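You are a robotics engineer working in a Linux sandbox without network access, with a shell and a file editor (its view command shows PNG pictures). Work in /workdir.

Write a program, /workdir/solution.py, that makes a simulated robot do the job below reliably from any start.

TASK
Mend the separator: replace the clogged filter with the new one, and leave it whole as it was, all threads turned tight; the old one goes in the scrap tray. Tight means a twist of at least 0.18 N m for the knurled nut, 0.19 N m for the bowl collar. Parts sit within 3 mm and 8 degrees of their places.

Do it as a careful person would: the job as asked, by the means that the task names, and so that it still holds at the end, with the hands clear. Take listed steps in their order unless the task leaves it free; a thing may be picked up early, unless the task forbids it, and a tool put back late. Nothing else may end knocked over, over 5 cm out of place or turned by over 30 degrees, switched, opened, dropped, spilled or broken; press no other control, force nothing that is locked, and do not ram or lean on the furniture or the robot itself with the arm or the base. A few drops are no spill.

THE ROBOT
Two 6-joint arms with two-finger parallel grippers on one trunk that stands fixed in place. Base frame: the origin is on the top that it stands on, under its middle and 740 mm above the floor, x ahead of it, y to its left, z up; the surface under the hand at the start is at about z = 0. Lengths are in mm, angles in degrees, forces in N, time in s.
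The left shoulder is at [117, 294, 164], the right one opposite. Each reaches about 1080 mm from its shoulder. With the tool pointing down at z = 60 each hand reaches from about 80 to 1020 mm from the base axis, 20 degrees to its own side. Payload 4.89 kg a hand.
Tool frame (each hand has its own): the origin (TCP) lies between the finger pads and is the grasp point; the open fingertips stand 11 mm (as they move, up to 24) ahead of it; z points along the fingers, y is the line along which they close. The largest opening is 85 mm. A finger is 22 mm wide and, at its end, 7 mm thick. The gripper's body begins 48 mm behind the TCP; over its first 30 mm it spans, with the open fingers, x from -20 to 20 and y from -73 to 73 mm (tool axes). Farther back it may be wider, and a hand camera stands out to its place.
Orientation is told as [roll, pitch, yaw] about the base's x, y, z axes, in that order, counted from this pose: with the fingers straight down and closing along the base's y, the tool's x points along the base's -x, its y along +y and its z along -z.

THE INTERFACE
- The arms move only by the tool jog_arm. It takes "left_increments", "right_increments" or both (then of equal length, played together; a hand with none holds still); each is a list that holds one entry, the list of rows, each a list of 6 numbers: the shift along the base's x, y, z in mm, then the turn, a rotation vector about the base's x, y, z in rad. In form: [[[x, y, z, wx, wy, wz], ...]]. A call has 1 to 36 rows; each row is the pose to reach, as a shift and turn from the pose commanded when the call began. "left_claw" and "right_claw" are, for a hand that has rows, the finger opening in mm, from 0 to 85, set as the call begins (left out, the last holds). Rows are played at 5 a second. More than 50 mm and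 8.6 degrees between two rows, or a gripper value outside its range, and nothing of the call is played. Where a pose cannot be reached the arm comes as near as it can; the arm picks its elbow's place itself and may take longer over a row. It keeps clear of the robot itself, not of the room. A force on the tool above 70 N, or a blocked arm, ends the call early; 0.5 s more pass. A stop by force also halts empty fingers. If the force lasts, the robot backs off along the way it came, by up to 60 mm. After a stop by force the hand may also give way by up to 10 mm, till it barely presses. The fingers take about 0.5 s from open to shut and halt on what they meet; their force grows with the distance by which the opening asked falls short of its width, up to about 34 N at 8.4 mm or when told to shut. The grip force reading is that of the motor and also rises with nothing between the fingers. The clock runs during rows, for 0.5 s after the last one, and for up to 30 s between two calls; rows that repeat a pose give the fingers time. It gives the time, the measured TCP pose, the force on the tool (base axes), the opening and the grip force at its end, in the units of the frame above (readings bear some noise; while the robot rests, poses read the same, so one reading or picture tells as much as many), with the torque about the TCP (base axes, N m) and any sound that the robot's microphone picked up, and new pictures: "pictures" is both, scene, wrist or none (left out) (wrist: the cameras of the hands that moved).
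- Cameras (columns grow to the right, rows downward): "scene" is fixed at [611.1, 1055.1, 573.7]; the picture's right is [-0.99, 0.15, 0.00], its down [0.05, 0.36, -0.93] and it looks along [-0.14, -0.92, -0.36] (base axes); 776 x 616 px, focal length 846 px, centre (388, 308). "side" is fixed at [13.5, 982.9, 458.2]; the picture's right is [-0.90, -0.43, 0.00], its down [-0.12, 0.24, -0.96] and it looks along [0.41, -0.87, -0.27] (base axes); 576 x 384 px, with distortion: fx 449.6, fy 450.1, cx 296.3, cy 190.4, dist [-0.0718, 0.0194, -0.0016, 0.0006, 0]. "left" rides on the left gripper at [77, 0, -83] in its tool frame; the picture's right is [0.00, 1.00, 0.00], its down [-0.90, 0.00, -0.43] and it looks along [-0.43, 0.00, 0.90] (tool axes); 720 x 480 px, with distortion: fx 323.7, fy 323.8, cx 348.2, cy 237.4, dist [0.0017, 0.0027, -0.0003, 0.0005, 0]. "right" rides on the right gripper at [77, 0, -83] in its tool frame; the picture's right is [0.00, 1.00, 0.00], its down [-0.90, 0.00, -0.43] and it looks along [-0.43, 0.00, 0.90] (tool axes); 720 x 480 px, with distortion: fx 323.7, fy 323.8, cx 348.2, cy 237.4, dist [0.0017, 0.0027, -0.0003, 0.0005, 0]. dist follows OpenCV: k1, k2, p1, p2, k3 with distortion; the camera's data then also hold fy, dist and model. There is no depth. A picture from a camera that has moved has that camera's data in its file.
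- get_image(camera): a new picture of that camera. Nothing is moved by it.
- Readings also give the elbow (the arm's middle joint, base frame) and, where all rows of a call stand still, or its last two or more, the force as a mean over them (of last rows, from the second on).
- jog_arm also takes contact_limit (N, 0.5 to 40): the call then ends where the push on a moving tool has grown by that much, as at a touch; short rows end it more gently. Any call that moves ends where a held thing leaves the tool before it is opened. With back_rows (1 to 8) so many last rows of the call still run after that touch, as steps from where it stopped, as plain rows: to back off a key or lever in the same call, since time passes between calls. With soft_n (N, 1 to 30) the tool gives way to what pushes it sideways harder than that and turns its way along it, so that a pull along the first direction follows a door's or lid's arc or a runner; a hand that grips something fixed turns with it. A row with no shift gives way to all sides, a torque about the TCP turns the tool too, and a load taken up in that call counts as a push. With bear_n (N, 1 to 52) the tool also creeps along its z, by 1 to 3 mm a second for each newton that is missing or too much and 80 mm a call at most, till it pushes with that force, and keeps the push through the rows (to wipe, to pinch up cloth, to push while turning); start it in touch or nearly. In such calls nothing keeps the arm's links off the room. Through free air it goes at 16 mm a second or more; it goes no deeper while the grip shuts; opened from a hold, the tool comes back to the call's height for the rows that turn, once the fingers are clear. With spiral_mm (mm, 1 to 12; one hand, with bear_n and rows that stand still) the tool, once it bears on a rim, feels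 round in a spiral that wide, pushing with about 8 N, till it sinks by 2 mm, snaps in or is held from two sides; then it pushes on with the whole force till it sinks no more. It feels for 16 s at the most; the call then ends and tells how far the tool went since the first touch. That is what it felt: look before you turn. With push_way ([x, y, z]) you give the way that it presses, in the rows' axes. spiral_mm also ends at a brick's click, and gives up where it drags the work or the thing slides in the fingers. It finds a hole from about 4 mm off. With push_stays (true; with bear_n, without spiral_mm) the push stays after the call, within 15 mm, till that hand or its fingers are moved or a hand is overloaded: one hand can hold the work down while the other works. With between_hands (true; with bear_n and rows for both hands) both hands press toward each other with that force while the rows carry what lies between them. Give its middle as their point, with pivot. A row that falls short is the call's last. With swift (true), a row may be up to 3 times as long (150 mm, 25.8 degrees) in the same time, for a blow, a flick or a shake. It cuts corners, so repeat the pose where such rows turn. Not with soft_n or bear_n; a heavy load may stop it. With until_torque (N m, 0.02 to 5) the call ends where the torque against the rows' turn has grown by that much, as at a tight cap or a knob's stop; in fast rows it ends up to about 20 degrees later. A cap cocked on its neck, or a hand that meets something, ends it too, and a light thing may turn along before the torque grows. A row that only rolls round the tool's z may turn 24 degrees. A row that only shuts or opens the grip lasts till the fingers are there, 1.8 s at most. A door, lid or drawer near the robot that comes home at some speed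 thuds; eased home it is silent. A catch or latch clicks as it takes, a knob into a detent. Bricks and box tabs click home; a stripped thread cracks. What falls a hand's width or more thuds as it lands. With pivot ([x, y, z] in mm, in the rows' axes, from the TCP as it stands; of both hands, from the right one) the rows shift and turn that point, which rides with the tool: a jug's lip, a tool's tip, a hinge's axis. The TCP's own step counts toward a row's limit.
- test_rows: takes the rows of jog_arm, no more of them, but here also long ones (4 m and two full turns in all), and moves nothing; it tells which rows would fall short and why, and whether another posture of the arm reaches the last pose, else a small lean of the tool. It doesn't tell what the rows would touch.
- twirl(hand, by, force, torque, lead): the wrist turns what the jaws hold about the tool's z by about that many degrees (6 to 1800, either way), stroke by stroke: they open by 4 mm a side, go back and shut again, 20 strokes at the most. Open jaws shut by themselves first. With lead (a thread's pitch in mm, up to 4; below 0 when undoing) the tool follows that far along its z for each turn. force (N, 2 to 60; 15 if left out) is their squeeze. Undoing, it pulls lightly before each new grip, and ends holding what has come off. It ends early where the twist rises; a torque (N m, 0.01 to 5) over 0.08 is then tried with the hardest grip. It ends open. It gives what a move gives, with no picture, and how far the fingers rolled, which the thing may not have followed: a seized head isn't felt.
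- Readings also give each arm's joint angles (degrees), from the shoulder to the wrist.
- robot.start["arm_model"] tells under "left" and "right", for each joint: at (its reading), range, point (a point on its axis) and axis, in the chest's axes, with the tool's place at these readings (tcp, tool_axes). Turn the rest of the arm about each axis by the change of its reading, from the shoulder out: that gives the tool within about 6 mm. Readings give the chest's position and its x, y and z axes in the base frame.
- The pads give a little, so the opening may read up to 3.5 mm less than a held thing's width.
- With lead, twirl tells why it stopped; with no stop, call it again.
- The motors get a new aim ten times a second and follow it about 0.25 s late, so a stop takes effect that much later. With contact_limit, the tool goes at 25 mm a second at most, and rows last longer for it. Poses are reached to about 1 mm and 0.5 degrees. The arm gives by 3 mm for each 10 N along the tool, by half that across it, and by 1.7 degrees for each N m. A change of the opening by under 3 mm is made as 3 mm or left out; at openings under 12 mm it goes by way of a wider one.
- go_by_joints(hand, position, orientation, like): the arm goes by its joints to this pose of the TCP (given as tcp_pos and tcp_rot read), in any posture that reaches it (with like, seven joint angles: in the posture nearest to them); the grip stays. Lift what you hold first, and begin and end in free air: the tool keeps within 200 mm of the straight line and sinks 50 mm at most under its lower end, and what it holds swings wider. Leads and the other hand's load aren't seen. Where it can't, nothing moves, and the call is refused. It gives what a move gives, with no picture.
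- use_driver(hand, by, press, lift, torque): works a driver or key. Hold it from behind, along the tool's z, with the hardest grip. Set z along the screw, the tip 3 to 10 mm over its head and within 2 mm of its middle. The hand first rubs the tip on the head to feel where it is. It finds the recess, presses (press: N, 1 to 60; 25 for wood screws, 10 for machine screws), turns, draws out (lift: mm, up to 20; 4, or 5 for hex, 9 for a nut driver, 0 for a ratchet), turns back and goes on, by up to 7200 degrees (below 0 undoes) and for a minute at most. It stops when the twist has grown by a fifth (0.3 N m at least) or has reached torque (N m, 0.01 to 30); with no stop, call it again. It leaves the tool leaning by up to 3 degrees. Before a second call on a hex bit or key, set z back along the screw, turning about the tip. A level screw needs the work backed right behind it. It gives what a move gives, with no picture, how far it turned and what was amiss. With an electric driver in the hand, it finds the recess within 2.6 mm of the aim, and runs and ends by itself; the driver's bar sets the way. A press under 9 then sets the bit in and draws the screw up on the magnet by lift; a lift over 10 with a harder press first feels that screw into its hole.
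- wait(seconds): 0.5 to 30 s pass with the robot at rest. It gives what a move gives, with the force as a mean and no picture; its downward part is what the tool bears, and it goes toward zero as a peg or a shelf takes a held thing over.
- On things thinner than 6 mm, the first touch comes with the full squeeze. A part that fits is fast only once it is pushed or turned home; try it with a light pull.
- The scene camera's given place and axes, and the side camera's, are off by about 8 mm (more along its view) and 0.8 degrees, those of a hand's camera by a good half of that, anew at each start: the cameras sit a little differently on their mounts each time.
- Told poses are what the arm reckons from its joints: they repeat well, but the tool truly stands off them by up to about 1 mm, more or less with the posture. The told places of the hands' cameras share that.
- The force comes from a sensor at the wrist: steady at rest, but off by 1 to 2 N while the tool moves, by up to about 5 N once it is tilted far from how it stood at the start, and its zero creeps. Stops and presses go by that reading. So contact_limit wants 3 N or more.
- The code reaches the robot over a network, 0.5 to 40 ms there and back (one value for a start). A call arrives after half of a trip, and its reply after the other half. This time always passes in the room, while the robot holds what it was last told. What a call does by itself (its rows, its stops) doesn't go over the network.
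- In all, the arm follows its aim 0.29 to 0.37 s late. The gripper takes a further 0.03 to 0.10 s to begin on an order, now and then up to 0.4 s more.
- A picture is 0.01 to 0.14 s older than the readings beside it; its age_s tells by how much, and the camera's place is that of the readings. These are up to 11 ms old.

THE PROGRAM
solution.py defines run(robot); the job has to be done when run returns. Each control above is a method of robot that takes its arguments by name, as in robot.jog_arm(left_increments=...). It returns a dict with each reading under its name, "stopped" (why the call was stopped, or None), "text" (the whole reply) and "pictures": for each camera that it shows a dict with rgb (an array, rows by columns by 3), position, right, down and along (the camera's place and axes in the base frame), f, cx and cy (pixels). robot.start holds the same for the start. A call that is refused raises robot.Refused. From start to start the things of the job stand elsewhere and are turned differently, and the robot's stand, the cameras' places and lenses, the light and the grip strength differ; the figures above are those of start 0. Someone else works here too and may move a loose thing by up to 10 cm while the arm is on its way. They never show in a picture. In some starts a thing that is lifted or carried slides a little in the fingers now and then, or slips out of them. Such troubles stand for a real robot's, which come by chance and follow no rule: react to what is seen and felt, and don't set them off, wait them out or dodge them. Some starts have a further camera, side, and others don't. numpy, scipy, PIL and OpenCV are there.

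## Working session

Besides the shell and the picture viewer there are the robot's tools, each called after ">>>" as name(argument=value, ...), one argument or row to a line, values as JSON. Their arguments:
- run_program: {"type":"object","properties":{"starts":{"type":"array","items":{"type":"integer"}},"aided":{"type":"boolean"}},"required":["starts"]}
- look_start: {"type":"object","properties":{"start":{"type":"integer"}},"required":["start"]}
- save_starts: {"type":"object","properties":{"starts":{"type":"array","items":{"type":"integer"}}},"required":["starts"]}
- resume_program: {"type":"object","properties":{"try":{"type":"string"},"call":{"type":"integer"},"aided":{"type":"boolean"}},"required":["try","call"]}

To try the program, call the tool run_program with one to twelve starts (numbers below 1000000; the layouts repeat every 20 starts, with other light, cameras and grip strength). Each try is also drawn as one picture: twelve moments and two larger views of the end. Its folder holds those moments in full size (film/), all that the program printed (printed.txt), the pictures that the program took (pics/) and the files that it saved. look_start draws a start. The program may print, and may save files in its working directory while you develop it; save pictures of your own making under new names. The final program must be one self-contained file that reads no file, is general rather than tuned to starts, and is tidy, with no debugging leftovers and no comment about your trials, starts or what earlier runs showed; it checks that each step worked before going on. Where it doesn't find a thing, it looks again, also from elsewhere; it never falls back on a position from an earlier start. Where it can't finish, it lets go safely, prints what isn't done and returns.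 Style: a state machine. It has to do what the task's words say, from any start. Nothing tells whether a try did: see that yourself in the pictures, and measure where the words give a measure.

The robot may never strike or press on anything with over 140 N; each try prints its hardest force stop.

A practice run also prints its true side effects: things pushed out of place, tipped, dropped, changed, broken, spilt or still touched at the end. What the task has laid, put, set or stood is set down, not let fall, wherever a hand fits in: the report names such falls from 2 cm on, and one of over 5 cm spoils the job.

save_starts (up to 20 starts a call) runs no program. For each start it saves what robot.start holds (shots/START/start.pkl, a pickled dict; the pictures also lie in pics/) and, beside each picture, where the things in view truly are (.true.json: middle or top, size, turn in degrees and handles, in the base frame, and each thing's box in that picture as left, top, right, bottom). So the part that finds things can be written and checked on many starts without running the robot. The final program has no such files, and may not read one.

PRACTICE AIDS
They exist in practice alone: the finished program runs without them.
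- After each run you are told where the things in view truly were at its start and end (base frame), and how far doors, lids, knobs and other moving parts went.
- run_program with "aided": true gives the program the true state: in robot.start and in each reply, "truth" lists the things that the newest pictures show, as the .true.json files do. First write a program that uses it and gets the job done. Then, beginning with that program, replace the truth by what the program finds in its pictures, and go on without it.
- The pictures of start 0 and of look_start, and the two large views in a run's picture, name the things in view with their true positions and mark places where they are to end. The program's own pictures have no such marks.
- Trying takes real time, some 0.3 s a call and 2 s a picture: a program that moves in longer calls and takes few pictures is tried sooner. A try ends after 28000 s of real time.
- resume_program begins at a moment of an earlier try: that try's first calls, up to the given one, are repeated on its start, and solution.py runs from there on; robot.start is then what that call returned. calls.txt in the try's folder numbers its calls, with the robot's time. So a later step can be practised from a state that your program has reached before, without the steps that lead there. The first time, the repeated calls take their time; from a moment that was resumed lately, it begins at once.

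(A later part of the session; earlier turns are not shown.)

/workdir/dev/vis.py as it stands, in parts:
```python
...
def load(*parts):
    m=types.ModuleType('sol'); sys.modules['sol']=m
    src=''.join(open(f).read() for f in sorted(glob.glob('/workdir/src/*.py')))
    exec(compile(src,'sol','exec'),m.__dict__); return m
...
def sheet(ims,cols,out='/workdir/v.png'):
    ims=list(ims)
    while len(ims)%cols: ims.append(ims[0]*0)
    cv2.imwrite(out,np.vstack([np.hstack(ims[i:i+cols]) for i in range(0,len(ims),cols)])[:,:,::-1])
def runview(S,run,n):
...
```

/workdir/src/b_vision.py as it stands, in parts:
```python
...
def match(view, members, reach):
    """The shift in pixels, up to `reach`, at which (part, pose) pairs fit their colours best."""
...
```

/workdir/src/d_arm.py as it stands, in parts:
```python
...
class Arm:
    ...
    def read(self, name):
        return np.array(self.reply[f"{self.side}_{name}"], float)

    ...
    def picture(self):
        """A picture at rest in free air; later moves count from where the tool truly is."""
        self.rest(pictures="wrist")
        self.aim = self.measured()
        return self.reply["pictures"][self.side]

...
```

>>> run_program(
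  starts=[1,2,3,4,5,6,7,8,9,10,11,12],
  aided=true,
)

```text
start 1: the program ran to its end; ended at 1072 s after 611 calls; force stops 0; side effects: none; picture: runs/016_start1/film.png
truly, at the start (base frame, mm): vane ring middle [340.0, 95.0, 72.0], turned -90.0 degrees; new filter middle [240.0, -83.0, 22.0], turned 150.0 degrees; baffle disc middle [340.0, 95.0, 108.0], turned -86.0 degrees; separator bowl middle [340.0, 95.0, 108.0], turned -90.0 degrees; knurled nut middle [340.0, 95.0, 119.0], turned -90.0 degrees; bowl collar middle [340.0, 95.0, 62.0], turned -90.0 degrees; clogged filter middle [340.0, 95.0, 90.0], turned -90.0 degrees; trap scrap top [400.0, -125.0, 12.0], turned -90.0 degrees; separator leaflet middle [603.0, 78.0, 133.0], turned -91.0 degrees; scrap tray middle [400.0, -125.0, 19.0], turned -90.0 degrees; separator head middle [340.0, 95.0, 68.0], turned -90.0 degrees; work board middle [340.0, 95.0, 4.0], turned -90.0 degrees
truly, at the end (base frame, mm): vane ring middle [342.0, 94.0, 72.0], turned -143.0 degrees; new filter middle [343.0, 95.0, 90.0], turned 73.0 degrees; baffle disc middle [343.0, 95.0, 108.0], turned 124.0 degrees; separator bowl middle [343.0, 95.0, 107.0], turned -90.0 degrees; knurled nut middle [343.0, 94.0, 119.0], turned -137.0 degrees; bowl collar middle [343.0, 94.0, 61.0], turned -126.0 degrees; clogged filter middle [401.0, -122.0, 26.0], turned -87.0 degrees; trap scrap top [401.0, -123.0, 12.0], turned -90.0 degrees; separator head middle [343.0, 94.0, 68.0], turned -88.0 degrees; work board middle [341.0, 97.0, 4.0], turned -90.0 degrees; separator leaflet middle [603.0, 78.0, 133.0], turned -91.0 degrees; scrap tray middle [401.0, -123.0, 19.0], turned -90.0 degrees

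start 2: the program ran to its end; ended at 1089 s after 600 calls; force stops 0; side effects: none; picture: runs/016_start2/film.png
truly, at the start (base frame, mm): vane ring middle [340.0, 95.0, 72.0], turned -90.0 degrees; new filter middle [281.0, -63.0, 22.0], turned 60.0 degrees; baffle disc middle [340.0, 95.0, 108.0], turned -86.0 degrees; separator bowl middle [340.0, 95.0, 108.0], turned -90.0 degrees; knurled nut middle [340.0, 95.0, 119.0], turned -90.0 degrees; bowl collar middle [340.0, 95.0, 62.0], turned -90.0 degrees; clogged filter middle [340.0, 95.0, 90.0], turned -90.0 degrees; trap scrap top [400.0, -125.0, 12.0], turned -90.0 degrees; separator leaflet middle [600.0, 95.0, 133.0], turned -90.0 degrees; scrap tray middle [400.0, -125.0, 19.0], turned -90.0 degrees; separator head middle [340.0, 95.0, 68.0], turned -90.0 degrees
truly, at the end (base frame, mm): vane ring middle [341.0, 92.0, 72.0], turned -145.0 degrees; new filter middle [341.0, 92.0, 90.0], turned -51.0 degrees; baffle disc middle [341.0, 91.0, 108.0], turned 67.0 degrees; separator bowl middle [341.0, 92.0, 107.0], turned -89.0 degrees; knurled nut middle [341.0, 91.0, 119.0], turned 162.0 degrees; bowl collar middle [341.0, 91.0, 61.0], turned -129.0 degrees; clogged filter middle [402.0, -124.0, 26.0], turned -87.0 degrees; trap scrap top [402.0, -124.0, 12.0], turned -90.0 degrees; separator head middle [341.0, 91.0, 68.0], turned -90.0 degrees; work board middle [342.0, 96.0, 4.0], turned -90.0 degrees; separator leaflet middle [600.0, 95.0, 133.0], turned -90.0 degrees; scrap tray middle [402.0, -124.0, 19.0], turned -90.0 degrees

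start 3: the program ran to its end; ended at 492 s after 276 calls; force stops 1, the hardest at 84 N; side effects: trap head was pushed out of place; trap baffle is still touched; trap nut is still touched; picture: runs/016_start3/film.png
truly, at the start (base frame, mm): vane ring middle [390.0, 145.0, 72.0], turned -90.0 degrees; new filter middle [236.0, -40.0, 18.0], turned 125.0 degrees; baffle disc middle [390.0, 145.0, 108.0], turned -85.0 degrees; separator bowl middle [390.0, 145.0, 108.0], turned -90.0 degrees; knurled nut middle [390.0, 145.0, 119.0], turned -90.0 degrees; bowl collar middle [390.0, 145.0, 62.0], turned -90.0 degrees; clogged filter middle [390.0, 145.0, 90.0], turned -90.0 degrees; trap scrap top [450.0, -75.0, 12.0], turned -90.0 degrees; separator leaflet middle [653.0, 172.0, 133.0], turned -90.0 degrees; scrap tray middle [450.0, -75.0, 19.0], turned -90.0 degrees; separator head middle [390.0, 145.0, 68.0], turned -90.0 degrees; work board middle [390.0, 145.0, 4.0], turned -90.0 degrees
truly, at the end (base frame, mm): vane ring middle [288.0, 144.0, 171.0], turned 77.0 degrees; new filter middle [235.0, -39.0, 18.0], turned 126.0 degrees; baffle disc middle [288.0, 144.0, 208.0], turned 82.0 degrees; separator bowl middle [390.0, 304.0, 54.0], turned -90.0 degrees; knurled nut middle [288.0, 144.0, 226.0], turned 75.0 degrees; bowl collar middle [390.0, 303.0, 18.0], turned 47.0 degrees; clogged filter middle [288.0, 144.0, 189.0], turned 77.0 degrees; trap scrap top [450.0, -75.0, 12.0], turned -90.0 degrees; separator head middle [288.0, 144.0, 167.0], turned 78.0 degrees; work board middle [390.0, 145.0, 4.0], turned -90.0 degrees; scrap tray middle [450.0, -75.0, 19.0], turned -90.0 degrees; separator leaflet middle [653.0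, 172.0, 133.0], turned -90.0 degrees
Not done: remove_nut, remove_baffle, scrap_filter, fit_filter, fit_baffle, fit_nut, fit_bowl, tighten_collar, inspect (Trouble('the right arm was stopped: stopped in row 30 (right hand): the force on the tool passed its limit at 84 N (the readings are from after the stop); the commanded pose is now the measured one'))

start 4: the program ran to its end; ended at 1652 s after 1072 calls; force stops 0; side effects: none; picture: runs/016_start4/film.png
truly, at the start (base frame, mm): vane ring middle [340.0, 95.0, 72.0], turned -90.0 degrees; new filter middle [207.0, 8.0, 22.0], turned -142.0 degrees; baffle disc middle [340.0, 95.0, 108.0], turned -86.0 degrees; separator bowl middle [340.0, 95.0, 108.0], turned -90.0 degrees; knurled nut middle [340.0, 95.0, 119.0], turned -90.0 degrees; bowl collar middle [340.0, 95.0, 62.0], turned -90.0 degrees; clogged filter middle [340.0, 95.0, 90.0], turned -90.0 degrees; trap scrap top [400.0, -125.0, 12.0], turned -90.0 degrees; scrap tray middle [400.0, -125.0, 19.0], turned -90.0 degrees; separator leaflet middle [600.0, 95.0, 133.0], turned -90.0 degrees; separator head middle [340.0, 95.0, 68.0], turned -90.0 degrees; work board middle [340.0, 95.0, 4.0], turned -90.0 degrees
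truly, at the end (base frame, mm): vane ring middle [346.0, 93.0, 72.0], turned -90.0 degrees; new filter middle [346.0, 93.0, 90.0], turned -144.0 degrees; baffle disc middle [345.0, 93.0, 108.0], turned 49.0 degrees; separator bowl middle [346.0, 94.0, 107.0], turned -90.0 degrees; knurled nut middle [345.0, 93.0, 119.0], turned -159.0 degrees; bowl collar middle [345.0, 93.0, 61.0], turned -6.0 degrees; clogged filter middle [403.0, -125.0, 26.0], turned -87.0 degrees; trap scrap top [403.0, -123.0, 12.0], turned -90.0 degrees; separator head middle [345.0, 93.0, 68.0], turned -89.0 degrees; work board middle [343.0, 97.0, 4.0], turned -90.0 degrees; separator leaflet middle [600.0, 95.0, 133.0], turned -90.0 degrees; scrap tray middle [403.0, -123.0, 19.0], turned -90.0 degrees

start 5: the program ran to its end; ended at 1118 s after 595 calls; force stops 0; side effects: none; picture: runs/016_start5/film.png
truly, at the start (base frame, mm): vane ring middle [390.0, 45.0, 72.0], turned -90.0 degrees; new filter middle [297.0, -14.0, 22.0], turned 140.0 degrees; baffle disc middle [390.0, 45.0, 108.0], turned -86.0 degrees; separator bowl middle [390.0, 45.0, 108.0], turned -90.0 degrees; knurled nut middle [390.0, 45.0, 119.0], turned -90.0 degrees; bowl collar middle [390.0, 45.0, 62.0], turned -90.0 degrees; clogged filter middle [390.0, 45.0, 90.0], turned -90.0 degrees; trap scrap top [450.0, -175.0, 12.0], turned -90.0 degrees; separator leaflet middle [649.0, 57.0, 133.0], turned -89.0 degrees; scrap tray middle [450.0, -175.0, 19.0], turned -90.0 degrees
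truly, at the end (base frame, mm): vane ring middle [393.0, 44.0, 72.0], turned -96.0 degrees; new filter middle [392.0, 45.0, 90.0], turned 112.0 degrees; baffle disc middle [392.0, 44.0, 108.0], turned -98.0 degrees; separator bowl middle [393.0, 45.0, 107.0], turned -91.0 degrees; knurled nut middle [393.0, 45.0, 119.0], turned -144.0 degrees; bowl collar middle [393.0, 45.0, 61.0], turned -124.0 degrees; clogged filter middle [451.0, -172.0, 26.0], turned -87.0 degrees; trap scrap top [451.0, -173.0, 12.0], turned -90.0 degrees; separator head middle [393.0, 45.0, 68.0], turned -88.0 degrees; work board middle [390.0, 47.0, 4.0], turned -90.0 degrees; separator leaflet middle [649.0, 57.0, 133.0], turned -89.0 degrees; scrap tray middle [451.0, -173.0, 19.0], turned -90.0 degrees

start 6: the program ran to its end; ended at 1009 s after 555 calls; force stops 0; side effects: none; picture: runs/016_start6/film.png
truly, at the start (base frame, mm): vane ring middle [390.0, -5.0, 72.0], turned -90.0 degrees; new filter middle [330.0, -136.0, 22.0], turned 45.0 degrees; baffle disc middle [390.0, -5.0, 108.0], turned -86.0 degrees; separator bowl middle [390.0, -5.0, 108.0], turned -90.0 degrees; knurled nut middle [390.0, -5.0, 119.0], turned -90.0 degrees; bowl collar middle [390.0, -5.0, 62.0], turned -90.0 degrees; clogged filter middle [390.0, -5.0, 90.0], turned -90.0 degrees; trap scrap top [450.0, -225.0, 12.0], turned -90.0 degrees; separator leaflet middle [655.0, -3.0, 133.0], turned -91.0 degrees; separator head middle [390.0, -5.0, 68.0], turned -90.0 degrees; work board middle [390.0, -5.0, 4.0], turned -90.0 degrees; scrap tray middle [450.0, -225.0, 19.0], turned -90.0 degrees
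truly, at the end (base frame, mm): vane ring middle [392.0, -5.0, 72.0], turned -91.0 degrees; new filter middle [392.0, -5.0, 90.0], turned 42.0 degrees; baffle disc middle [392.0, -4.0, 108.0], turned 49.0 degrees; separator bowl middle [392.0, -4.0, 108.0], turned -90.0 degrees; knurled nut middle [392.0, -5.0, 119.0], turned 176.0 degrees; bowl collar middle [392.0, -5.0, 61.0], turned -120.0 degrees; clogged filter middle [452.0, -223.0, 26.0], turned -88.0 degrees; trap scrap top [451.0, -224.0, 12.0], turned -90.0 degrees; separator head middle [392.0, -5.0, 68.0], turned -91.0 degrees; work board middle [391.0, -4.0, 4.0], turned -90.0 degrees; separator leaflet middle [655.0, -3.0, 133.0], turned -91.0 degrees; scrap tray middle [451.0, -224.0, 19.0], turned -90.0 degrees

start 7: the program ran to its end; ended at 1802 s after 1112 calls; force stops 0; side effects: none; picture: runs/016_start7/film.png
truly, at the start (base frame, mm): vane ring middle [290.0, 45.0, 72.0], turned -90.0 degrees; new filter middle [192.0, 33.0, 22.0], turned 151.0 degrees; baffle disc middle [290.0, 45.0, 108.0], turned -86.0 degrees; separator bowl middle [290.0, 45.0, 108.0], turned -90.0 degrees; knurled nut middle [290.0, 45.0, 119.0], turned -90.0 degrees; bowl collar middle [290.0, 45.0, 62.0], turned -90.0 degrees; clogged filter middle [290.0, 45.0, 90.0], turned -90.0 degrees; trap scrap top [350.0, -175.0, 12.0], turned -90.0 degrees; separator leaflet middle [556.0, 58.0, 133.0], turned -91.0 degrees; scrap tray middle [350.0, -175.0, 19.0], turned -90.0 degrees; separator head middle [290.0, 45.0, 68.0], turned -90.0 degrees; work board middle [290.0, 45.0, 4.0], turned -90.0 degrees
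truly, at the end (base frame, mm): vane ring middle [294.0, 43.0, 72.0], turned -124.0 degrees; new filter middle [294.0, 43.0, 90.0], turned 120.0 degrees; baffle disc middle [294.0, 43.0, 108.0], turned -7.0 degrees; separator bowl middle [294.0, 43.0, 107.0], turned -90.0 degrees; knurled nut middle [294.0, 43.0, 119.0], turned -7.0 degrees; bowl collar middle [294.0, 43.0, 61.0], turned -129.0 degrees; clogged filter middle [351.0, -172.0, 26.0], turned -96.0 degrees; trap scrap top [351.0, -173.0, 12.0], turned -90.0 degrees; separator head middle [294.0, 43.0, 68.0], turned -118.0 degrees; work board middle [291.0, 47.0, 4.0], turned -90.0 degrees; separator leaflet middle [556.0, 58.0, 133.0], turned -91.0 degrees; scrap tray middle [351.0, -173.0, 19.0], turned -90.0 degrees

start 8: the program ran to its end; ended at 598 s after 348 calls; force stops 0; side effects: none; picture: runs/016_start8/film.png
truly, at the start (base frame, mm): vane ring middle [390.0, 95.0, 72.0], turned -90.0 degrees; new filter middle [252.0, -84.0, 22.0], turned 27.0 degrees; baffle disc middle [390.0, 95.0, 108.0], turned -86.0 degrees; separator bowl middle [390.0, 95.0, 108.0], turned -90.0 degrees; knurled nut middle [390.0, 95.0, 119.0], turned -90.0 degrees; bowl collar middle [390.0, 95.0, 62.0], turned -90.0 degrees; clogged filter middle [390.0, 95.0, 90.0], turned -90.0 degrees; trap scrap top [393.0, -76.0, 12.0], turned -164.0 degrees; separator leaflet middle [648.0, 107.0, 133.0], turned -90.0 degrees; scrap tray middle [393.0, -76.0, 19.0], turned -164.0 degrees; separator head middle [390.0, 95.0, 68.0], turned -90.0 degrees; work board middle [390.0, 95.0, 4.0], turned -90.0 degrees
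truly, at the end (base frame, mm): vane ring middle [390.0, 96.0, 72.0], turned -89.0 degrees; new filter middle [253.0, -84.0, 22.0], turned 27.0 degrees; baffle disc middle [279.0, 96.0, 13.0], turned -81.0 degrees; separator bowl middle [392.0, 256.0, 54.0], turned -89.0 degrees; knurled nut middle [488.0, 95.0, 14.0], turned -166.0 degrees; bowl collar middle [391.0, 256.0, 18.0], turned -73.0 degrees; clogged filter middle [390.0, 96.0, 90.0], turned -84.0 degrees; trap scrap top [393.0, -75.0, 12.0], turned -164.0 degrees; scrap tray middle [393.0, -75.0, 19.0], turned -164.0 degrees; separator leaflet middle [648.0, 107.0, 133.0], turned -90.0 degrees
Not done: scrap_filter, fit_filter, fit_baffle, fit_nut, fit_bowl, tighten_collar, inspect (Trouble('the clogged filter is not to be found'))

start 9: the program ran to its end; ended at 1082 s after 606 calls; force stops 0; side effects: none; picture: runs/016_start9/film.png
truly, at the start (base frame, mm): vane ring middle [340.0, 45.0, 72.0], turned -90.0 degrees; new filter middle [285.0, -128.0, 22.0], turned -127.0 degrees; baffle disc middle [340.0, 45.0, 108.0], turned -86.0 degrees; separator bowl middle [340.0, 45.0, 108.0], turned -90.0 degrees; knurled nut middle [340.0, 45.0, 119.0], turned -90.0 degrees; bowl collar middle [340.0, 45.0, 62.0], turned -90.0 degrees; clogged filter middle [340.0, 45.0, 90.0], turned -90.0 degrees; trap scrap top [400.0, -175.0, 12.0], turned -90.0 degrees; separator leaflet middle [602.0, 61.0, 133.0], turned -89.0 degrees; scrap tray middle [400.0, -175.0, 19.0], turned -90.0 degrees
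truly, at the end (base frame, mm): vane ring middle [344.0, 44.0, 72.0], turned -99.0 degrees; new filter middle [344.0, 44.0, 90.0], turned -149.0 degrees; baffle disc middle [344.0, 44.0, 108.0], turned -125.0 degrees; separator bowl middle [344.0, 45.0, 107.0], turned -90.0 degrees; knurled nut middle [344.0, 44.0, 119.0], turned -130.0 degrees; bowl collar middle [344.0, 44.0, 61.0], turned -126.0 degrees; clogged filter middle [403.0, -175.0, 26.0], turned -87.0 degrees; trap scrap top [403.0, -174.0, 12.0], turned -90.0 degrees; separator head middle [344.0, 44.0, 68.0], turned -90.0 degrees; work board middle [343.0, 46.0, 4.0], turned -90.0 degrees; separator leaflet middle [602.0, 61.0, 133.0], turned -89.0 degrees; scrap tray middle [403.0, -174.0, 19.0], turned -90.0 degrees

start 10: the program ran to its end; ended at 653 s after 363 calls; force stops 0; side effects: none; picture: runs/016_start10/film.png
truly, at the start (base frame, mm): vane ring middle [390.0, 95.0, 72.0], turned -90.0 degrees; new filter middle [235.0, -36.0, 17.0], turned -73.0 degrees; baffle disc middle [390.0, 95.0, 108.0], turned -85.0 degrees; separator bowl middle [390.0, 95.0, 108.0], turned -90.0 degrees; knurled nut middle [390.0, 95.0, 119.0], turned -90.0 degrees; bowl collar middle [390.0, 95.0, 62.0], turned -90.0 degrees; clogged filter middle [390.0, 95.0, 90.0], turned -90.0 degrees; trap scrap top [401.0, -56.0, 12.0], turned 169.0 degrees; separator leaflet middle [648.0, 58.0, 133.0], turned -91.0 degrees; separator head middle [390.0, 95.0, 68.0], turned -90.0 degrees; work board middle [390.0, 95.0, 4.0], turned -90.0 degrees; scrap tray middle [401.0, -56.0, 19.0], turned 169.0 degrees
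truly, at the end (base frame, mm): vane ring middle [389.0, 95.0, 72.0], turned -89.0 degrees; new filter middle [389.0, 95.0, 90.0], turned -73.0 degrees; baffle disc middle [487.0, 88.0, 13.0], turned 10.0 degrees; separator bowl middle [392.0, 256.0, 54.0], turned -90.0 degrees; knurled nut middle [480.0, 153.0, 14.0], turned -167.0 degrees; bowl collar middle [392.0, 257.0, 18.0], turned -76.0 degrees; clogged filter middle [400.0, -56.0, 26.0], turned -42.0 degrees; trap scrap top [401.0, -56.0, 12.0], turned 169.0 degrees
Not done: fit_baffle, fit_nut, fit_bowl, tighten_collar, inspect (Trouble('the baffle disc is not to be found'))

start 11: the program ran to its end; ended at 1572 s after 1057 calls; force stops 0; side effects: none; picture: runs/016_start11/film.png
truly, at the start (base frame, mm): vane ring middle [390.0, -5.0, 72.0], turned -90.0 degrees; new filter middle [262.0, -165.0, 22.0], turned 124.0 degrees; baffle disc middle [390.0, -5.0, 108.0], turned -86.0 degrees; separator bowl middle [390.0, -5.0, 108.0], turned -90.0 degrees; knurled nut middle [390.0, -5.0, 119.0], turned -90.0 degrees; bowl collar middle [390.0, -5.0, 62.0], turned -90.0 degrees; clogged filter middle [390.0, -5.0, 90.0], turned -90.0 degrees; trap scrap top [349.0, -173.0, 12.0], turned -8.0 degrees; separator leaflet middle [643.0, 4.0, 133.0], turned -90.0 degrees; separator head middle [390.0, -5.0, 68.0], turned -90.0 degrees; work board middle [390.0, -5.0, 4.0], turned -90.0 degrees; scrap tray middle [349.0, -173.0, 19.0], turned -8.0 degrees
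truly, at the end (base frame, mm): vane ring middle [395.0, -4.0, 72.0], turned -94.0 degrees; new filter middle [395.0, -5.0, 90.0], turned 117.0 degrees; baffle disc middle [395.0, -5.0, 108.0], turned -90.0 degrees; separator bowl middle [395.0, -4.0, 107.0], turned -90.0 degrees; knurled nut middle [395.0, -5.0, 119.0], turned -136.0 degrees; bowl collar middle [395.0, -5.0, 61.0], turned -129.0 degrees; clogged filter middle [351.0, -175.0, 26.0], turned -42.0 degrees; trap scrap top [351.0, -174.0, 12.0], turned -8.0 degrees; separator head middle [395.0, -5.0, 68.0], turned -94.0 degrees; work board middle [392.0, -6.0, 4.0], turned -90.0 degrees; separator leaflet middle [643.0, 4.0, 133.0], turned -90.0 degrees; scrap tray middle [351.0, -174.0, 19.0], turned -8.0 degrees

start 12: the program ran to its end; ended at 673 s after 386 calls; force stops 0; side effects: none; picture: runs/016_start12/film.png
truly, at the start (base frame, mm): vane ring middle [390.0, -5.0, 72.0], turned -90.0 degrees; new filter middle [267.0, -151.0, 22.0], turned 170.0 degrees; baffle disc middle [390.0, -5.0, 108.0], turned -86.0 degrees; separator bowl middle [390.0, -5.0, 108.0], turned -90.0 degrees; knurled nut middle [390.0, -5.0, 119.0], turned -90.0 degrees; bowl collar middle [390.0, -5.0, 62.0], turned -90.0 degrees; clogged filter middle [390.0, -5.0, 90.0], turned -90.0 degrees; trap scrap top [450.0, -225.0, 12.0], turned -90.0 degrees; separator leaflet middle [655.0, -20.0, 133.0], turned -89.0 degrees; scrap tray middle [450.0, -225.0, 19.0], turned -90.0 degrees; separator head middle [390.0, -5.0, 68.0], turned -90.0 degrees; work board middle [390.0, -5.0, 4.0], turned -90.0 degrees
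truly, at the end (base frame, mm): vane ring middle [390.0, -5.0, 72.0], turned -88.0 degrees; new filter middle [389.0, -5.0, 90.0], turned 170.0 degrees; baffle disc middle [390.0, -6.0, 109.0], turned -80.0 degrees; separator bowl middle [392.0, 152.0, 54.0], turned -90.0 degrees; knurled nut middle [438.0, -4.0, 28.0], turned -156.0 degrees; bowl collar middle [392.0, 152.0, 18.0], turned 47.0 degrees; clogged filter middle [451.0, -226.0, 26.0], turned -87.0 degrees; trap scrap top [451.0, -225.0, 12.0], turned -90.0 degrees; separator head middle [390.0, -5.0, 68.0], turned -90.0 degrees; work board middle [390.0, -5.0, 4.0], turned -90.0 degrees; separator leaflet middle [655.0, -20.0, 133.0], turned -89.0 degrees; scrap tray middle [451.0, -225.0, 19.0], turned -90.0 degrees
Not done: fit_nut, fit_bowl, tighten_collar, inspect (Trouble('the hand has no room at the knurled nut'))
```

```bash
cd /workdir; for s in 1 4 7 8; do d=runs/016_start$s; echo $d $(stat -c %y $d/solution.py | cut -c12-19) $(stat -c %y $d/printed.txt | cut -c12-19); done; for s in 1 2 4 5 7 11; do echo "--- $s"; grep -E "X first|X again|X break|screw_down" runs/016_start$s/log.txt | sed -E "s/np.float64\(([-0-9.]*)\)/\1/g; s/'//g; s/separator/h/g; s/ +/ /g; s/0\././g" | cut -d' ' -f2- | cut -c1-210; done
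```

```text
runs/016_start1 12:30:25 12:30:25
runs/016_start4 12:30:10 12:30:10
runs/016_start7 12:30:46 12:30:47
runs/016_start8 12:30:44 12:47:52
--- 1
X first {bowl coll: -9.0, h: -9.0}
X break bowl collar [.21, .36, .32, .34, .28, .29, -.06, -.04, .02, -.07] {bowl coll: -79.0, h: -9.0}
screw_down (bowl collar 6.00) -> .00 n10 52:.06 44:.10 40:.05 32:.05 24:.11 20:.04 12:-.03 4:.37 0:.86 9999:.80
X again {bowl coll: -9.0, h: -9.0}
X break bowl collar [-.02, .24, .26, .29, .27, .03, -.07, -.07, -.05, -.09] {bowl coll: -79.0, h: -9.0}
X first {knurled n: -9.0, h: -9.0}
X break knurled nut [.14, .18, .21, .16, .19, .11, .16, .16, -.06, .02] {knurled n: -8.0, h: -9.0}
screw_down (knurled nut 6.00) -> 3.30 n2 3:.31 9999:.33
X again {knurled n: -97.0, h: -9.0}
X break knurled nut [.27, .38, .34, .11, .13, .21, .04, .07, .07, .02] {knurled n: -83.0, h: -9.0}
screw_down (knurled nut 214.00) -> -56.00 n65 2:.03 -2:.04 -6:.07 -10:.12 -14:.16 -18:.28 -20:.22 -24:.27 -28:.27 -32:.23 -36:.21 -40:.19 -44:.15 -48:.09 -52:.22 -56:.31
screw_down (bowl collar 112.00) -> -12.00 n27 76:.10 72:.04 64:.03 56:.01 48:.02 40:.18 32:.14 28:.08 24:.03 16:-.02 8:-.03 0:.22 -4:.21 -8:.11 -12:.65 9999:.60
--- 2
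X first {bowl coll: -9.0, h: -9.0}
X break bowl collar [.2, .24, .31, .26, .31, -.02, -.06, .04, .03, -.03] {bowl coll: -79.0, h: -9.0}
screw_down (bowl collar 6.00) -> .00 n9 52:.09 48:.02 40:-.03 32:.02 24:-.01 16:.07 8:-.02 0:.68 9999:.68
X again {bowl coll: -9.0, h: -9.0}
X break bowl collar [.23, .28, .35, .36, .04, .01, .0, -.02, .01, .08] {bowl coll: -79.0, h: -9.0}
X first {knurled n: -9.0, h: -9.0}
X break knurled nut [.06, .12, .22, .23, .27, .2, .23, .13, .12, .03] {knurled n: -81.0, h: -9.0}
screw_down (knurled nut 6.00) -> 4.30 n3 8:.27 4:.42 9999:.41
X again {knurled n: -96.0, h: -9.0}
X break knurled nut [.3, .28, .23, .14, .08, .08, .13, .04, .13, .02] {knurled n: -83.0, h: -9.0}
screw_down (knurled nut 214.00) -> -27.70 n57 28:.02 24:.01 20:.01 16:.02 12:.01 8:.01 4:.02 0:.03 -4:.05 -8:.05 -12:.15 -16:.09 -20:.14 -24:.24 -28:.36 9999:.36
screw_down (bowl collar 112.00) -> -16.00 n26 84:.00 76:.07 68:-.02 60:-.02 52:-.03 44:-.06 40:.12 32:-.02 24:.04 16:.01 8:.06 0:.04 -8:.37 -12:.45 -16:.70 9999:.65
--- 4
X first {bowl coll: -9.0, h: -9.0}
X break bowl collar [.24, .27, .3, .33, .36, .02, .05, .01, .02, .01] {bowl coll: -79.0, h: -9.0}
screw_down (bowl collar 6.00) -> .00 n9 52:.04 44:-.01 36:.04 28:-.02 20:.09 16:.01 8:.02 0:.87 9999:.87
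X again {bowl coll: -9.0, h: -9.0}
X break bowl collar [.18, .26, .38, .37, .06, .07, .09, .09, .07, .04] {bowl coll: -79.0, h: -9.0}
X first {knurled n: -9.0, h: -9.0}
X break knurled nut [.02, .08, .23, .23, .19, .2, .14, .06, .03, .08] {knurled n: -8.0, h: -9.0}
screw_down (knurled nut 6.00) -> 6.70 n2 7:.33 9999:.32
X again {knurled n: -95.0, h: -9.0}
X break knurled nut [.26, .28, .12, .09, .1, .15, .15, .12, .06, .09] {knurled n: -82.0, h: -9.0}
screw_down (knurled nut 214.00) -> -48.00 n538 6:.05 2:.06 -2:.05 -6:.06 -10:.05 -14:.08 -18:.09 -20:.12 -24:.18 -28:.15 -32:.11 -36:.13 -40:.24 -44:.26 -48:.33 9999:.32
screw_down (bowl collar 112.00) -> -12.00 n24 92:-.00 84:-.06 76:-.03 68:-.00 60:-.00 52:.06 44:-.07 40:-.05 32:.07 24:.00 16:.08 12:.01 4:.04 -4:.04 -12:.52 9999:.60
--- 5
X first {bowl coll: -9.0, h: -9.0}
X break bowl collar [.17, .4, .37, .39, .34, .13, .1, .12, .12, .19] {bowl coll: -79.0, h: -9.0}
screw_down (bowl collar 6.00) -> .00 n9 52:.05 44:.01 36:.03 28:-.00 20:-.11 12:.03 4:.37 0:.90 9999:.88
X again {bowl coll: -9.0, h: -9.0}
X break bowl collar [.28, .35, .38, .39, .44, .08, .06, .1, .12, .13] {bowl coll: -79.0, h: -9.0}
X first {knurled n: -9.0, h: -9.0}
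X break knurled nut [.03, .13, .11, .21, .17, .14, .07, -.01, .1, .13] {knurled n: -8.0, h: -9.0}
screw_down (knurled nut 6.00) -> 4.00 n2 4:.32 9999:.34
X again {knurled n: -96.0, h: -9.0}
X break knurled nut [.27, .26, .29, .24, .18, .18, .04, .13, .09, .07] {knurled n: -82.0, h: -9.0}
screw_down (knurled nut 214.00) -> -35.00 n30 21:.03 17:.01 13:.04 9:.03 5:.02 1:-.02 -3:.03 -7:.04 -11:.04 -15:.06 -19:.14 -23:.13 -27:.22 -31:.27 -35:.34 9999:.36
screw_down (bowl collar 112.00) -> -8.00 n26 80:.01 72:.05 64:.10 60:.13 56:.13 52:.11 48:.04 40:-.04 32:.09 28:.14 24:-.03 16:-.10 8:-.20 0:.12 -4:.27 -8:.22
--- 7
X first {bowl coll: -9.0, h: -9.0}
X break bowl collar [.1, .24, .37, .4, .36, .05, .01, .01, -.04, -.04] {bowl coll: -79.0, h: -9.0}
screw_down (bowl collar 6.00) -> .00 n9 52:-.02 44:-.03 36:.02 28:.09 24:-.05 16:-.01 8:.07 0:1.06 9999:.96
X again {bowl coll: -9.0, h: -9.0}
X break bowl collar [.19, .27, .36, .33, .31, .07, .03, .01, -.0, .02] {bowl coll: -79.0, h: -9.0}
X first {knurled n: -9.0, h: -9.0}
X break knurled nut [.16, .15, .07, .05, .15, .12, .07, .11, -.04, .09] {knurled n: -79.0, h: -9.0}
screw_down (knurled nut 6.00) -> -51.80 n26 8:.10 4:.12 0:.15 -4:.13 -8:.18 -12:.22 -16:.16 -20:.12 -24:.04 -28:.14 -32:.14 -36:.22 -40:.17 -44:.21 -48:.22 -52:.25
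X again {knurled n: -122.0, h: -9.0}
X break knurled nut [.13, .1, .17, .1, .2, .13, .09, .14, .08, .12] {knurled n: -109.0, h: -9.0}
screw_down (knurled nut 214.00) -> -76.00 n542 -20:.02 -24:.02 -28:.01 -32:.01 -36:.03 -40:.03 -44:.02 -48:.04 -52:.04 -56:.04 -60:.08 -64:.15 -68:.18 -72:.25 -76:.36 9999:.38
screw_down (bowl collar 112.00) -> -16.00 n25 88:.02 80:.09 76:.06 68:.05 60:.11 56:.05 48:.02 40:.08 32:.01 24:-.04 16:.01 8:-.05 0:-.04 -8:-.08 -16:1.01 9999:1.00
--- 11
X first {bowl coll: -9.0, h: -9.0}
X break bowl collar [.19, .24, .32, .3, .35, -.0, .01, .01, -.03, .05] {bowl coll: -79.0, h: -9.0}
screw_down (bowl collar 6.00) -> 4.00 n11 52:.15 48:.11 44:.07 36:.17 32:.13 28:.04 20:.12 16:.10 12:-.11 4:.75 9999:.69
X again {bowl coll: -9.0, h: -9.0}
X break bowl collar [.18, .13, .26, .3, .38, .01, .04, .1, .06, .09] {bowl coll: -79.0, h: -9.0}
X first {knurled n: -9.0, h: -9.0}
X break knurled nut [.05, .11, .22, .21, .27, .03, -.0, .07, .1, .16] {knurled n: -81.0, h: -9.0}
screw_down (knurled nut 6.00) -> 3.00 n2 3:.34 9999:.32
X again {knurled n: -97.0, h: -9.0}
X break knurled nut [.18, .18, .13, .1, .23, .11, .21, .08, .03, .12] {knurled n: -83.0, h: -9.0}
screw_down (knurled nut 214.00) -> -24.00 n532 30:-.01 26:.01 22:.01 18:.01 14:.00 10:.01 6:.03 2:.03 -2:.03 -6:.05 -10:.10 -14:.17 -18:.16 -20:.22 -24:.30 9999:.31
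screw_down (bowl collar 112.00) -> -16.00 n28 80:.06 72:.09 68:.01 60:.08 52:.14 48:-.03 40:.01 32:.03 24:.07 16:.05 8:-.03 0:.27 -4:-.02 -12:.31 -16:.95 9999:.94
```

```bash
cd /workdir && L(){ sed -E "s/np.float64\(([-0-9.]*)\)/\1/g; s/'//g; s/ +/ /g; s/\.0([],) ])/\1/g" ; }; for s in 1 2 3 4 5 6 7 8 9 10 11 12; do echo "$s: $(grep comes_free runs/016_start$s/log.txt | sed -E 's/.*-> (T|F)[a-z]* \(([-0-9.]*) ([-0-9.]*)\)/\1\2,\3/' | tr '\n' ' ')"; done; echo; grep -h "X stem" runs/016_start{1,2,4,5}/log.txt | L | cut -d' ' -f4- | paste - - -; echo; grep -E "T separator head|==" runs/016_start7/log.txt | L | cut -c1-90; echo; tail -22 runs/016_start8/log.txt | L | cut -c1-200
```

```text
1: F6.06,0.10 T0.60,1.10 F5.84,0.00 T0.65,1.90 
2: F5.87,0.00 T1.72,1.50 F5.46,0.10 T0.89,1.90 
3: F5.85,0.00 F4.37,0.40 T0.84,1.80 F5.80,0.00 T2.25,0.10 
4: F4.87,0.00 F4.12,0.50 T0.51,1.40 F5.52,0.00 T0.33,1.70 
5: F6.15,0.00 T0.40,1.60 F4.73,0.00 T0.75,2.10 
6: F3.30,0.00 T1.15,1.40 F5.08,0.10 T0.50,1.60 
7: F2.72,0.00 T1.01,1.80 F5.89,0.00 F5.85,0.10 T0.07,2.10 
8: F3.31,0.00 T0.39,2.20 F4.65,0.00 T0.18,2.10 
9: F5.95,0.10 T1.31,1.50 F5.73,0.10 T0.35,2.20 
10: F7.71,0.10 T0.45,2.10 F5.82,0.00 T0.34,2.00 
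11: F6.28,0.10 T2.40,1.50 F5.98,0.00 T-0.19,2.30 
12: F6.56,0.00 F4.71,1.00 T1.38,2.40 F5.95,0.10 T0.30,2.00 

180 [0.6 0. ] [ 0.7 -0. ]	90 [ 0.1 -0. ] [ 0.1 -0.2]	-90 [0.4 0.3] [0.4 0.6]
180 [0.7 0.1] [0.6 0.1]	90 [0.4 0. ] [ 0.4 -0.1]	-90 [0.3 0.2] [0.3 0.4]
180 [ 0.3 -0.1] [ 0.5 -0.2]	90 [ 0.1 -0.1] [ 0.1 -0.3]	-90 [0.5 0.2] [0.4 0.6]
180 [0.5 0.2] [0.6 0.1]	90 [-0.2 -0.3] [-0.2 -0.5]	-90 [0.1 0.4] [0.1 0.6]

0/0 == prepare 0.0
3/1 T separator head ([290, 45, 68], 0) yaw -90 tcp [279.6, 40.4, 399.9]
20/6 == undo_collar 27.9
140/8 == remove_bowl 253.0
155/11 == remove_nut 282.8
290/18 == remove_baffle 540.8
305/21 == scrap_filter 568.0
322/25 == fit_filter 598.5
354/32 == fit_baffle 650.6
386/39 == fit_nut 700.5
995/49 T separator head ([295, 44, 68], 0) yaw -118 tcp [295, 43.8, 171]
995/49 == fit_bowl 1572.1
1018/54 == tighten_collar 1616.8
1110/55 == inspect 1795.8

279/22 lower ([280. 96.] 8.00 0.00) -> True 
279/22 == scrap_filter 500.1
281/23 T baffle disc ([279, 96, 13], 0) yaw -81 tcp [389.8, 95.3, 163.8]
281/23 centre_on_hub () -> view [389.7 95.4]
284/23 close_on (clogged filter P([389.7 95.4 76. ] t0 ax[0. 0.] s0.00)) -> True w26 P([ 0.1 -0. 31.9] t179.9 ax[0.1 0. ] s0.00)
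286/23 ! 512.1 stopped in row 4 the held thing left the tool; the commanded pose is now the measured one [] [389.9, 95.7, 171.4] [-0.7, 0.6, 0.5] 0.0
291/24 on_stem (view clogged filter) -> None 
291/24 account_for (clogged filter) -> None 
291/24 == scrap_filter 518.6
297/26 examine (clogged filter [389.9 95.7]) -> None 
303/27 examine (clogged filter [138. 418.]) -> None 
306/28 examine (clogged filter [534. 196.]) -> None 
309/29 examine (clogged filter [ 532. -114.]) -> None 
316/32 examine (clogged filter [ 544. -248.]) -> None 
319/33 examine (clogged filter [544. 54.]) -> None 
322/34 examine (clogged filter [ 544. -206.]) -> None 
327/36 examine (clogged filter [494. 294.]) -> None 
331/36 examine (clogged filter [180. 292.]) -> None 
334/37 examine (clogged filter [510. 326.]) -> None 
340/39 examine (clogged filter [ 186. -216.]) -> None 
343/40 examine (clogged filter [ 500. -214.]) -> None 
346/41 examine (clogged filter [ 528. -270.]) -> None 
```

```bash
cd /workdir && L(){ sed -E "s/np.float64\(([-0-9.]*)\)/\1/g; s/'//g; s/ +/ /g; s/\.0([],) ])/\1/g; s/the commanded pose is now the measured one//" ; }; for s in 1 2 3 4 5 6 7 8 9 10 11 12; do grep -E -B3 -A4 "left the tool|heard" runs/016_start$s/log.txt | L | cut -c1-150 | sed "s/^/$s: /" | grep -v "== \|account"; done; echo; for s in 1 2 3 4 5 6 7 8 9 10 11 12; do echo "$s: $(grep check_grip runs/016_start$s/log.txt | sed -E 's/.*P\(\[ *([-0-9.]*) +([-0-9.]*) +([-0-9.]*) *\] t[0-9.]* ax\[ *([-0-9.]*) .* s0?([0-9.]*)\).*/\1,\3,\4/' | tr '\n' ' ')"; done
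```

```text
2: 144/10 T bowl collar ([340, 95, 68], 0) yaw -75 tcp [340, 95.6, 190.1]
2: 144/10 centre_on_hub () -> view [339.3 95.4]
2: 147/10 close_on (bowl P([339.3 95.4 62. ] t0 ax[0. 0.] s0.00)) -> True w42 P([ 0.7 0. 56.8] t179.9 ax[-0.1 -0. ] s0.00)
2: 149/10 ! 260.8 stopped in row 5 the held thing left the tool;  [] [339.7, 95, 201.4] [-0.2, -0.5, 0.1] 0.0
2: 154/11 on_stem (view bowl) -> P([339.3 95.1 61.7] t0 ax[0. 0.] s0.82) 
2: 156/12 centre_on_hub () -> view [339.2 95. ]
8: 281/23 T baffle disc ([279, 96, 13], 0) yaw -81 tcp [389.8, 95.3, 163.8]
8: 281/23 centre_on_hub () -> view [389.7 95.4]
8: 284/23 close_on (clogged filter P([389.7 95.4 76. ] t0 ax[0. 0.] s0.00)) -> True w26 P([ 0.1 -0. 31.9] t179.9 ax[0.1 0. ] s0.00)
8: 286/23 ! 512.1 stopped in row 4 the held thing left the tool;  [] [389.9, 95.7, 171.4] [-0.7, 0.6, 0.5] 0.0
8: 291/24 on_stem (view clogged filter) -> None 
8: 297/26 examine (clogged filter [389.9 95.7]) -> None 
12: 362/41 close_on (knurled nut P([488.2 -7.8 8. ] t0 ax[0. 0.] s0.98)) -> True w26.8 P([-0. -0. 24.9] t179.9 ax[0.1 0. ] s0.00)
12: 364/42 T knurled nut ([488, -8, 34], 0) yaw -170 tcp [487.8, -8, 53]
12: 364/42 check_grip (view) -> None P([-0.3 -0.1 25.2] t179.9 ax[-0.1 -0. ] s0.81)
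12: 365/42 ! 639.1 stopped in row 11 the held thing left the tool;  [heard: thud] [409.2, -4.9, 166.9] [-0.4, -0.2, 0.5] 0.0
12: 370/43 T knurled nut ([438, -4, 28], 0) yaw -156 tcp [389.4, -5.3, 190]
12: 370/43 on_stem (view knurled nut) -> None 

1: 0.5,56.8,-0.2 1.,56.2,-0.2 -0.4,24.8,-0.3 -0.5,24.3,0.3 -1.7,27.1,1.3 -1.4,26.9,0.3 0.1,38.1,0.9 -0.2,38.3,1. 0.3,32.3,-1.1 0.4,32.2,-0.3 -0.5,26.,-0.7 -1.5,26.9,1.8 -2.,27.,3.2 -2.,27.1,3.2 -1.2,26.6,-0.7 -1.2,26.3,0.3 -0.9,55.7,0.2 -0.8,55.4,0.3 
2: -0.2,56.6,0.3 0.2,56.5,0.3 -0.6,24.8,-0.4 -0.8,25.3,1.3 -1.5,27.7,1.5 -1.3,27.3,1. -0.5,32.3,0.9 -1.4,32.6,1.2 -0.4,32.5,-0.7 -0.5,32.6,-0.6 -1.3,26.6,0.4 -1.1,27.4,2.5 -0.8,26.4,0.7 -0.8,26.3,0.3 0.2,56.5,0.4 0.2,56.5,0.4 
3: 0.7,56.8,-0. 0.9,56.3,0. 0.7,24.4,-0.3 
4: -0.6,56.7,0.3 -0.6,56.7,0.2 -0.4,25.2,-0.3 -0.2,25.,0.4 -0.7,27.4,1.2 -0.7,27.,1. -5.6,31.7,-1.8 -6.3,32.5,-1.5 0.1,32.1,-1.9 0.3,31.7,-0. -1.1,27.2,1.7 -0.9,26.8,0.3 -0.3,25.3,-0. -1.1,25.4,0.3 -0.3,25.6,-0.5 -0.1,56.3,0.2 -0.3,56.5,0.2 
5: -0.8,56.6,0.6 -0.4,56.3,0.5 -0.2,24.8,0.1 -0.4,25.4,0.2 -0.7,27.,0.8 -0.1,26.,-1.2 -0.1,31.5,0.4 -0.1,31.9,0.5 -1.1,32.2,0.3 -1.1,32.2,0.2 -0.5,27.4,1.1 0.4,26.,-1.9 0.1,27.1,0.8 -0.8,27.5,1.2 -0.8,28.,1.7 -0.8,27.6,2.4 -0.5,24.3,-0.7 -1.,25.3,0.2 -0.4,56.1,0.4 -0.9,56.5,0.5 
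6: -0.8,56.9,0.8 -0.1,56.6,0.7 -0.2,24.6,-0.1 -0.8,25.2,0.2 -1.1,27.8,1. -1.4,28.3,1.4 -0.8,32.4,0.5 -1.2,32.5,1.5 -0.7,33.1,-1.4 -0.8,32.1,0.2 -1.5,26.5,2.1 -1.7,26.7,2.1 -1.9,27.,3.8 -1.9,26.5,4.3 -0.7,26.4,-0.2 -0.9,26.6,-0.2 0.,56.,0.2 -0.1,55.9,0.3 
7: -0.3,56.9,0.4 -0.3,56.6,0.3 -0.,25.2,-1.2 -0.,24.8,-0.3 -0.6,26.9,-0.5 -0.8,27.5,1.7 -0.8,33.1,-1.7 -1.,32.3,1.8 -0.4,32.5,-1.4 -0.9,32.8,-1.4 -0.9,32.9,-1.3 -0.9,26.7,1.7 -0.7,26.7,-0.3 -0.5,26.4,-0.2 -0.8,25.7,-0.1 -0.3,25.5,0.1 -0.2,55.7,0.5 -0.6,55.8,0.6 
8: 0.4,56.1,0.1 1.,55.7,0.1 -0.,25.3,-0.7 -0.3,25.6,0. -1.8,27.7,0.9 -2.1,27.7,2. 
9: 0.,56.4,0.3 0.5,55.8,0.3 -0.3,25.,-0.4 -0.7,22.1,-0.1 -1.2,26.5,1. -0.8,25.7,1.9 -1.,31.5,0.8 -1.3,31.5,1.3 -0.2,31.1,-0.3 -0.2,31.3,0.2 -0.9,26.3,1.4 -1.2,27.1,2.9 -1.6,26.9,2.3 -2.,27.,3.9 0.9,24.9,-0.7 -0.4,25.9,0.7 0.8,55.6,0.3 0.7,55.8,0.4 
10: 0.4,56.5,-0.1 0.4,56.3,-0.2 -0.3,24.9,-0.4 -1.1,25.3,0.3 -0.8,27.4,1. -1.1,27.2,1.6 0.2,31.3,0.5 -0.2,31.7,0.9 0.8,30.7,-2.2 0.5,30.7,-0.9 0.4,30.6,-0.7 
11: 0.2,56.1,0.5 0.5,55.7,0.3 -0.,24.5,-0.5 0.,24.4,0.2 -0.7,26.3,1.1 -1.3,27.,2.3 0.1,30.9,0.4 -0.3,31.1,0.9 0.4,31.1,-1.3 0.5,31.6,-0.2 -0.3,25.9,1.2 -0.2,26.2,1.4 0.1,25.2,-0.8 -0.1,25.7,-0.2 -0.8,55.6,0.5 -0.5,56.,0.5 
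12: -0.6,57.2,0.5 0.4,56.9,0.4 -0.2,24.6,0.1 -0.3,24.6,0. -1.3,27.2,1.2 -1.2,26.9,0.6 -0.7,31.4,0.4 -0.8,31.6,0.3 -0.6,32.2,-1.6 -0.7,31.4,0.3 -0.9,26.1,1.4 -0.1,25.6,-1. -0.3,25.2,-0.1 
```

```bash
cd /workdir && L(){ sed -E "s/np.float64\(([-0-9.]*)\)/\1/g; s/'//g; s/ +/ /g; s/\.0([],) ])/\1/g; s/the commanded pose is now the measured one//" ; }; python3 - <<'EOF'
import re,numpy as np
for s in range(1,13):
    last={};out=[]
    for l in open(f'/workdir/runs/016_start{s}/log.txt'):
        m=re.match(r'(\S+) +T (.*?) \((\[.*?\]), (\d+)\) yaw (\S+) tcp (.*)',l)
        if m:
            n,c,t=m[2],np.array(eval(m[3])),np.array(eval(m[6]))
            if n in last and np.linalg.norm(c-last[n][0])>6 and np.linalg.norm((c-t)[:2])>8 and np.linalg.norm((c-last[n][0])[:2])>6: out.append((m[1],n,last[n][0].tolist(),c.tolist(),t.tolist()))
            last[n]=(c,t)
    print(s,out)
EOF
grep -A14 "== fit_baffle" runs/016_start10/log.txt | L | cut -c1-150; tail -9 runs/016_start12/log.txt | L | cut -c1-170;  for s in 1 5 6 9; do grep -E "sink|put_on" runs/016_start$s/log.txt | L | cut -d' ' -f2- | cut -c1-36 | sed 's/ -> / /; s/None//' | tr '\n' '|'; echo; done
```

```text
1 []
2 []
3 []
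4 []
5 []
6 []
7 []
8 []
9 []
10 []
11 []
12 [('370/43', 'knurled nut', [488.0, -8.0, 34.0], [438.0, -4.0, 28.0], [389.4, -5.3, 190.0])]
327/32 == fit_baffle 604.5
333/34 examine (baffle disc [488. 88.]) -> None 
345/39 examine (baffle disc [480. 84.]) -> None 
351/40 examine (baffle disc [138. 542.]) -> None 
355/40 examine (baffle disc [140. 500.]) -> None 
359/40 examine (baffle disc [150. 420.]) -> None 
364/42 T knurled nut ([488, -8, 34], 0) yaw -170 tcp [487.8, -8, 53]
364/42 check_grip (view) -> None P([-0.3 -0.1 25.2] t179.9 ax[-0.1 -0. ] s0.81)
365/42 ! 639.1 stopped in row 11 the held thing left the tool;  [heard: thud] [409.2, -4.9, 166.9] [-0.4, -0.2, 0.5] 0.0
370/43 T knurled nut ([438, -4, 28], 0) yaw -156 tcp [389.4, -5.3, 190]
370/43 on_stem (view knurled nut) -> None 
370/43 account_for (knurled nut) -> None 
370/43 == fit_nut 645.4
376/45 examine (knurled nut [409.2 -4.9]) -> None 
384/48 examine (knurled nut [452. 0.]) -> P([438.7 -4.6 21.9] t0.8 ax[-0.8 0.1] s0.94) 
sink (72.00 78.00) True 76.0|put_on (78.00)  76.0|sink (100.00 106.00) False 125.04|sink (100.00 106.00) False 124.94|sink (100.00 106.00) True 102.142|put_on (106.00)  102.14249763|sink (109.00 123.00) True 120.599|put_on (123.00)  120.59999640|sink (58.00 64.00) True 62.000916|put_on (64.00)  62.0009164566|
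sink (72.00 78.00) True 76.099534|put_on (78.00)  76.0995347309|sink (100.00 106.00) False 127.09|sink (100.00 106.00) False 126.90|sink (100.00 106.00) False 111.13|sink (100.00 106.00) False 125.24|sink (100.00 106.00) True 102.435|put_on (106.00)  102.43593478|sink (109.00 123.00) True 120.600|put_on (123.00)  120.60021696|sink (58.00 64.00) True 62.001396|put_on (64.00)  62.0013965002|
sink (72.00 78.00) True 76.000506|put_on (78.00)  76.0005065452|sink (100.00 106.00) False 124.89|sink (100.00 106.00) False 124.89|sink (100.00 106.00) True 101.992|put_on (106.00)  101.99233490|sink (109.00 123.00) True 120.501|put_on (123.00)  120.50132841|sink (58.00 64.00) True 62.001033|put_on (64.00)  62.0010338040|
sink (72.00 78.00) True 76.000616|put_on (78.00)  76.0006165782|sink (100.00 106.00) False 124.92|sink (100.00 106.00) False 124.82|sink (100.00 106.00) True 101.921|put_on (106.00)  101.92189485|sink (109.00 123.00) True 120.498|put_on (123.00)  120.49866642|sink (58.00 64.00) True 62.201944|put_on (64.00)  62.2019440491|
```

```bash
cd /workdir/dev && cat > t3.py <<'EOF'
from vis import *
S=load(); np.set_printoptions(precision=1,suppress=True,linewidth=170)
ims=[]
for run,n in (('016_start8',24),('016_start10',-1),('016_start12',43),('016_start12',-2)):
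    if n==-1:
        import re
        n=int(re.search(r'\d+/(\d+) +examine \(baffle',open(f'/workdir/runs/{run}/log.txt').read())[1])
    v=runview(S,run,n); print(n,v.tcp); ims.append(v.picture['rgb'][:400,100:620])
sheet(ims,2)
EOF
python3 t3.py
```

```text
24 [389.5  95.8 190.5]
34 [488.   88.2 161.8]
43 [389.6  -5.6 190.7]
-2 [452.2  -0.2 161.5]
```

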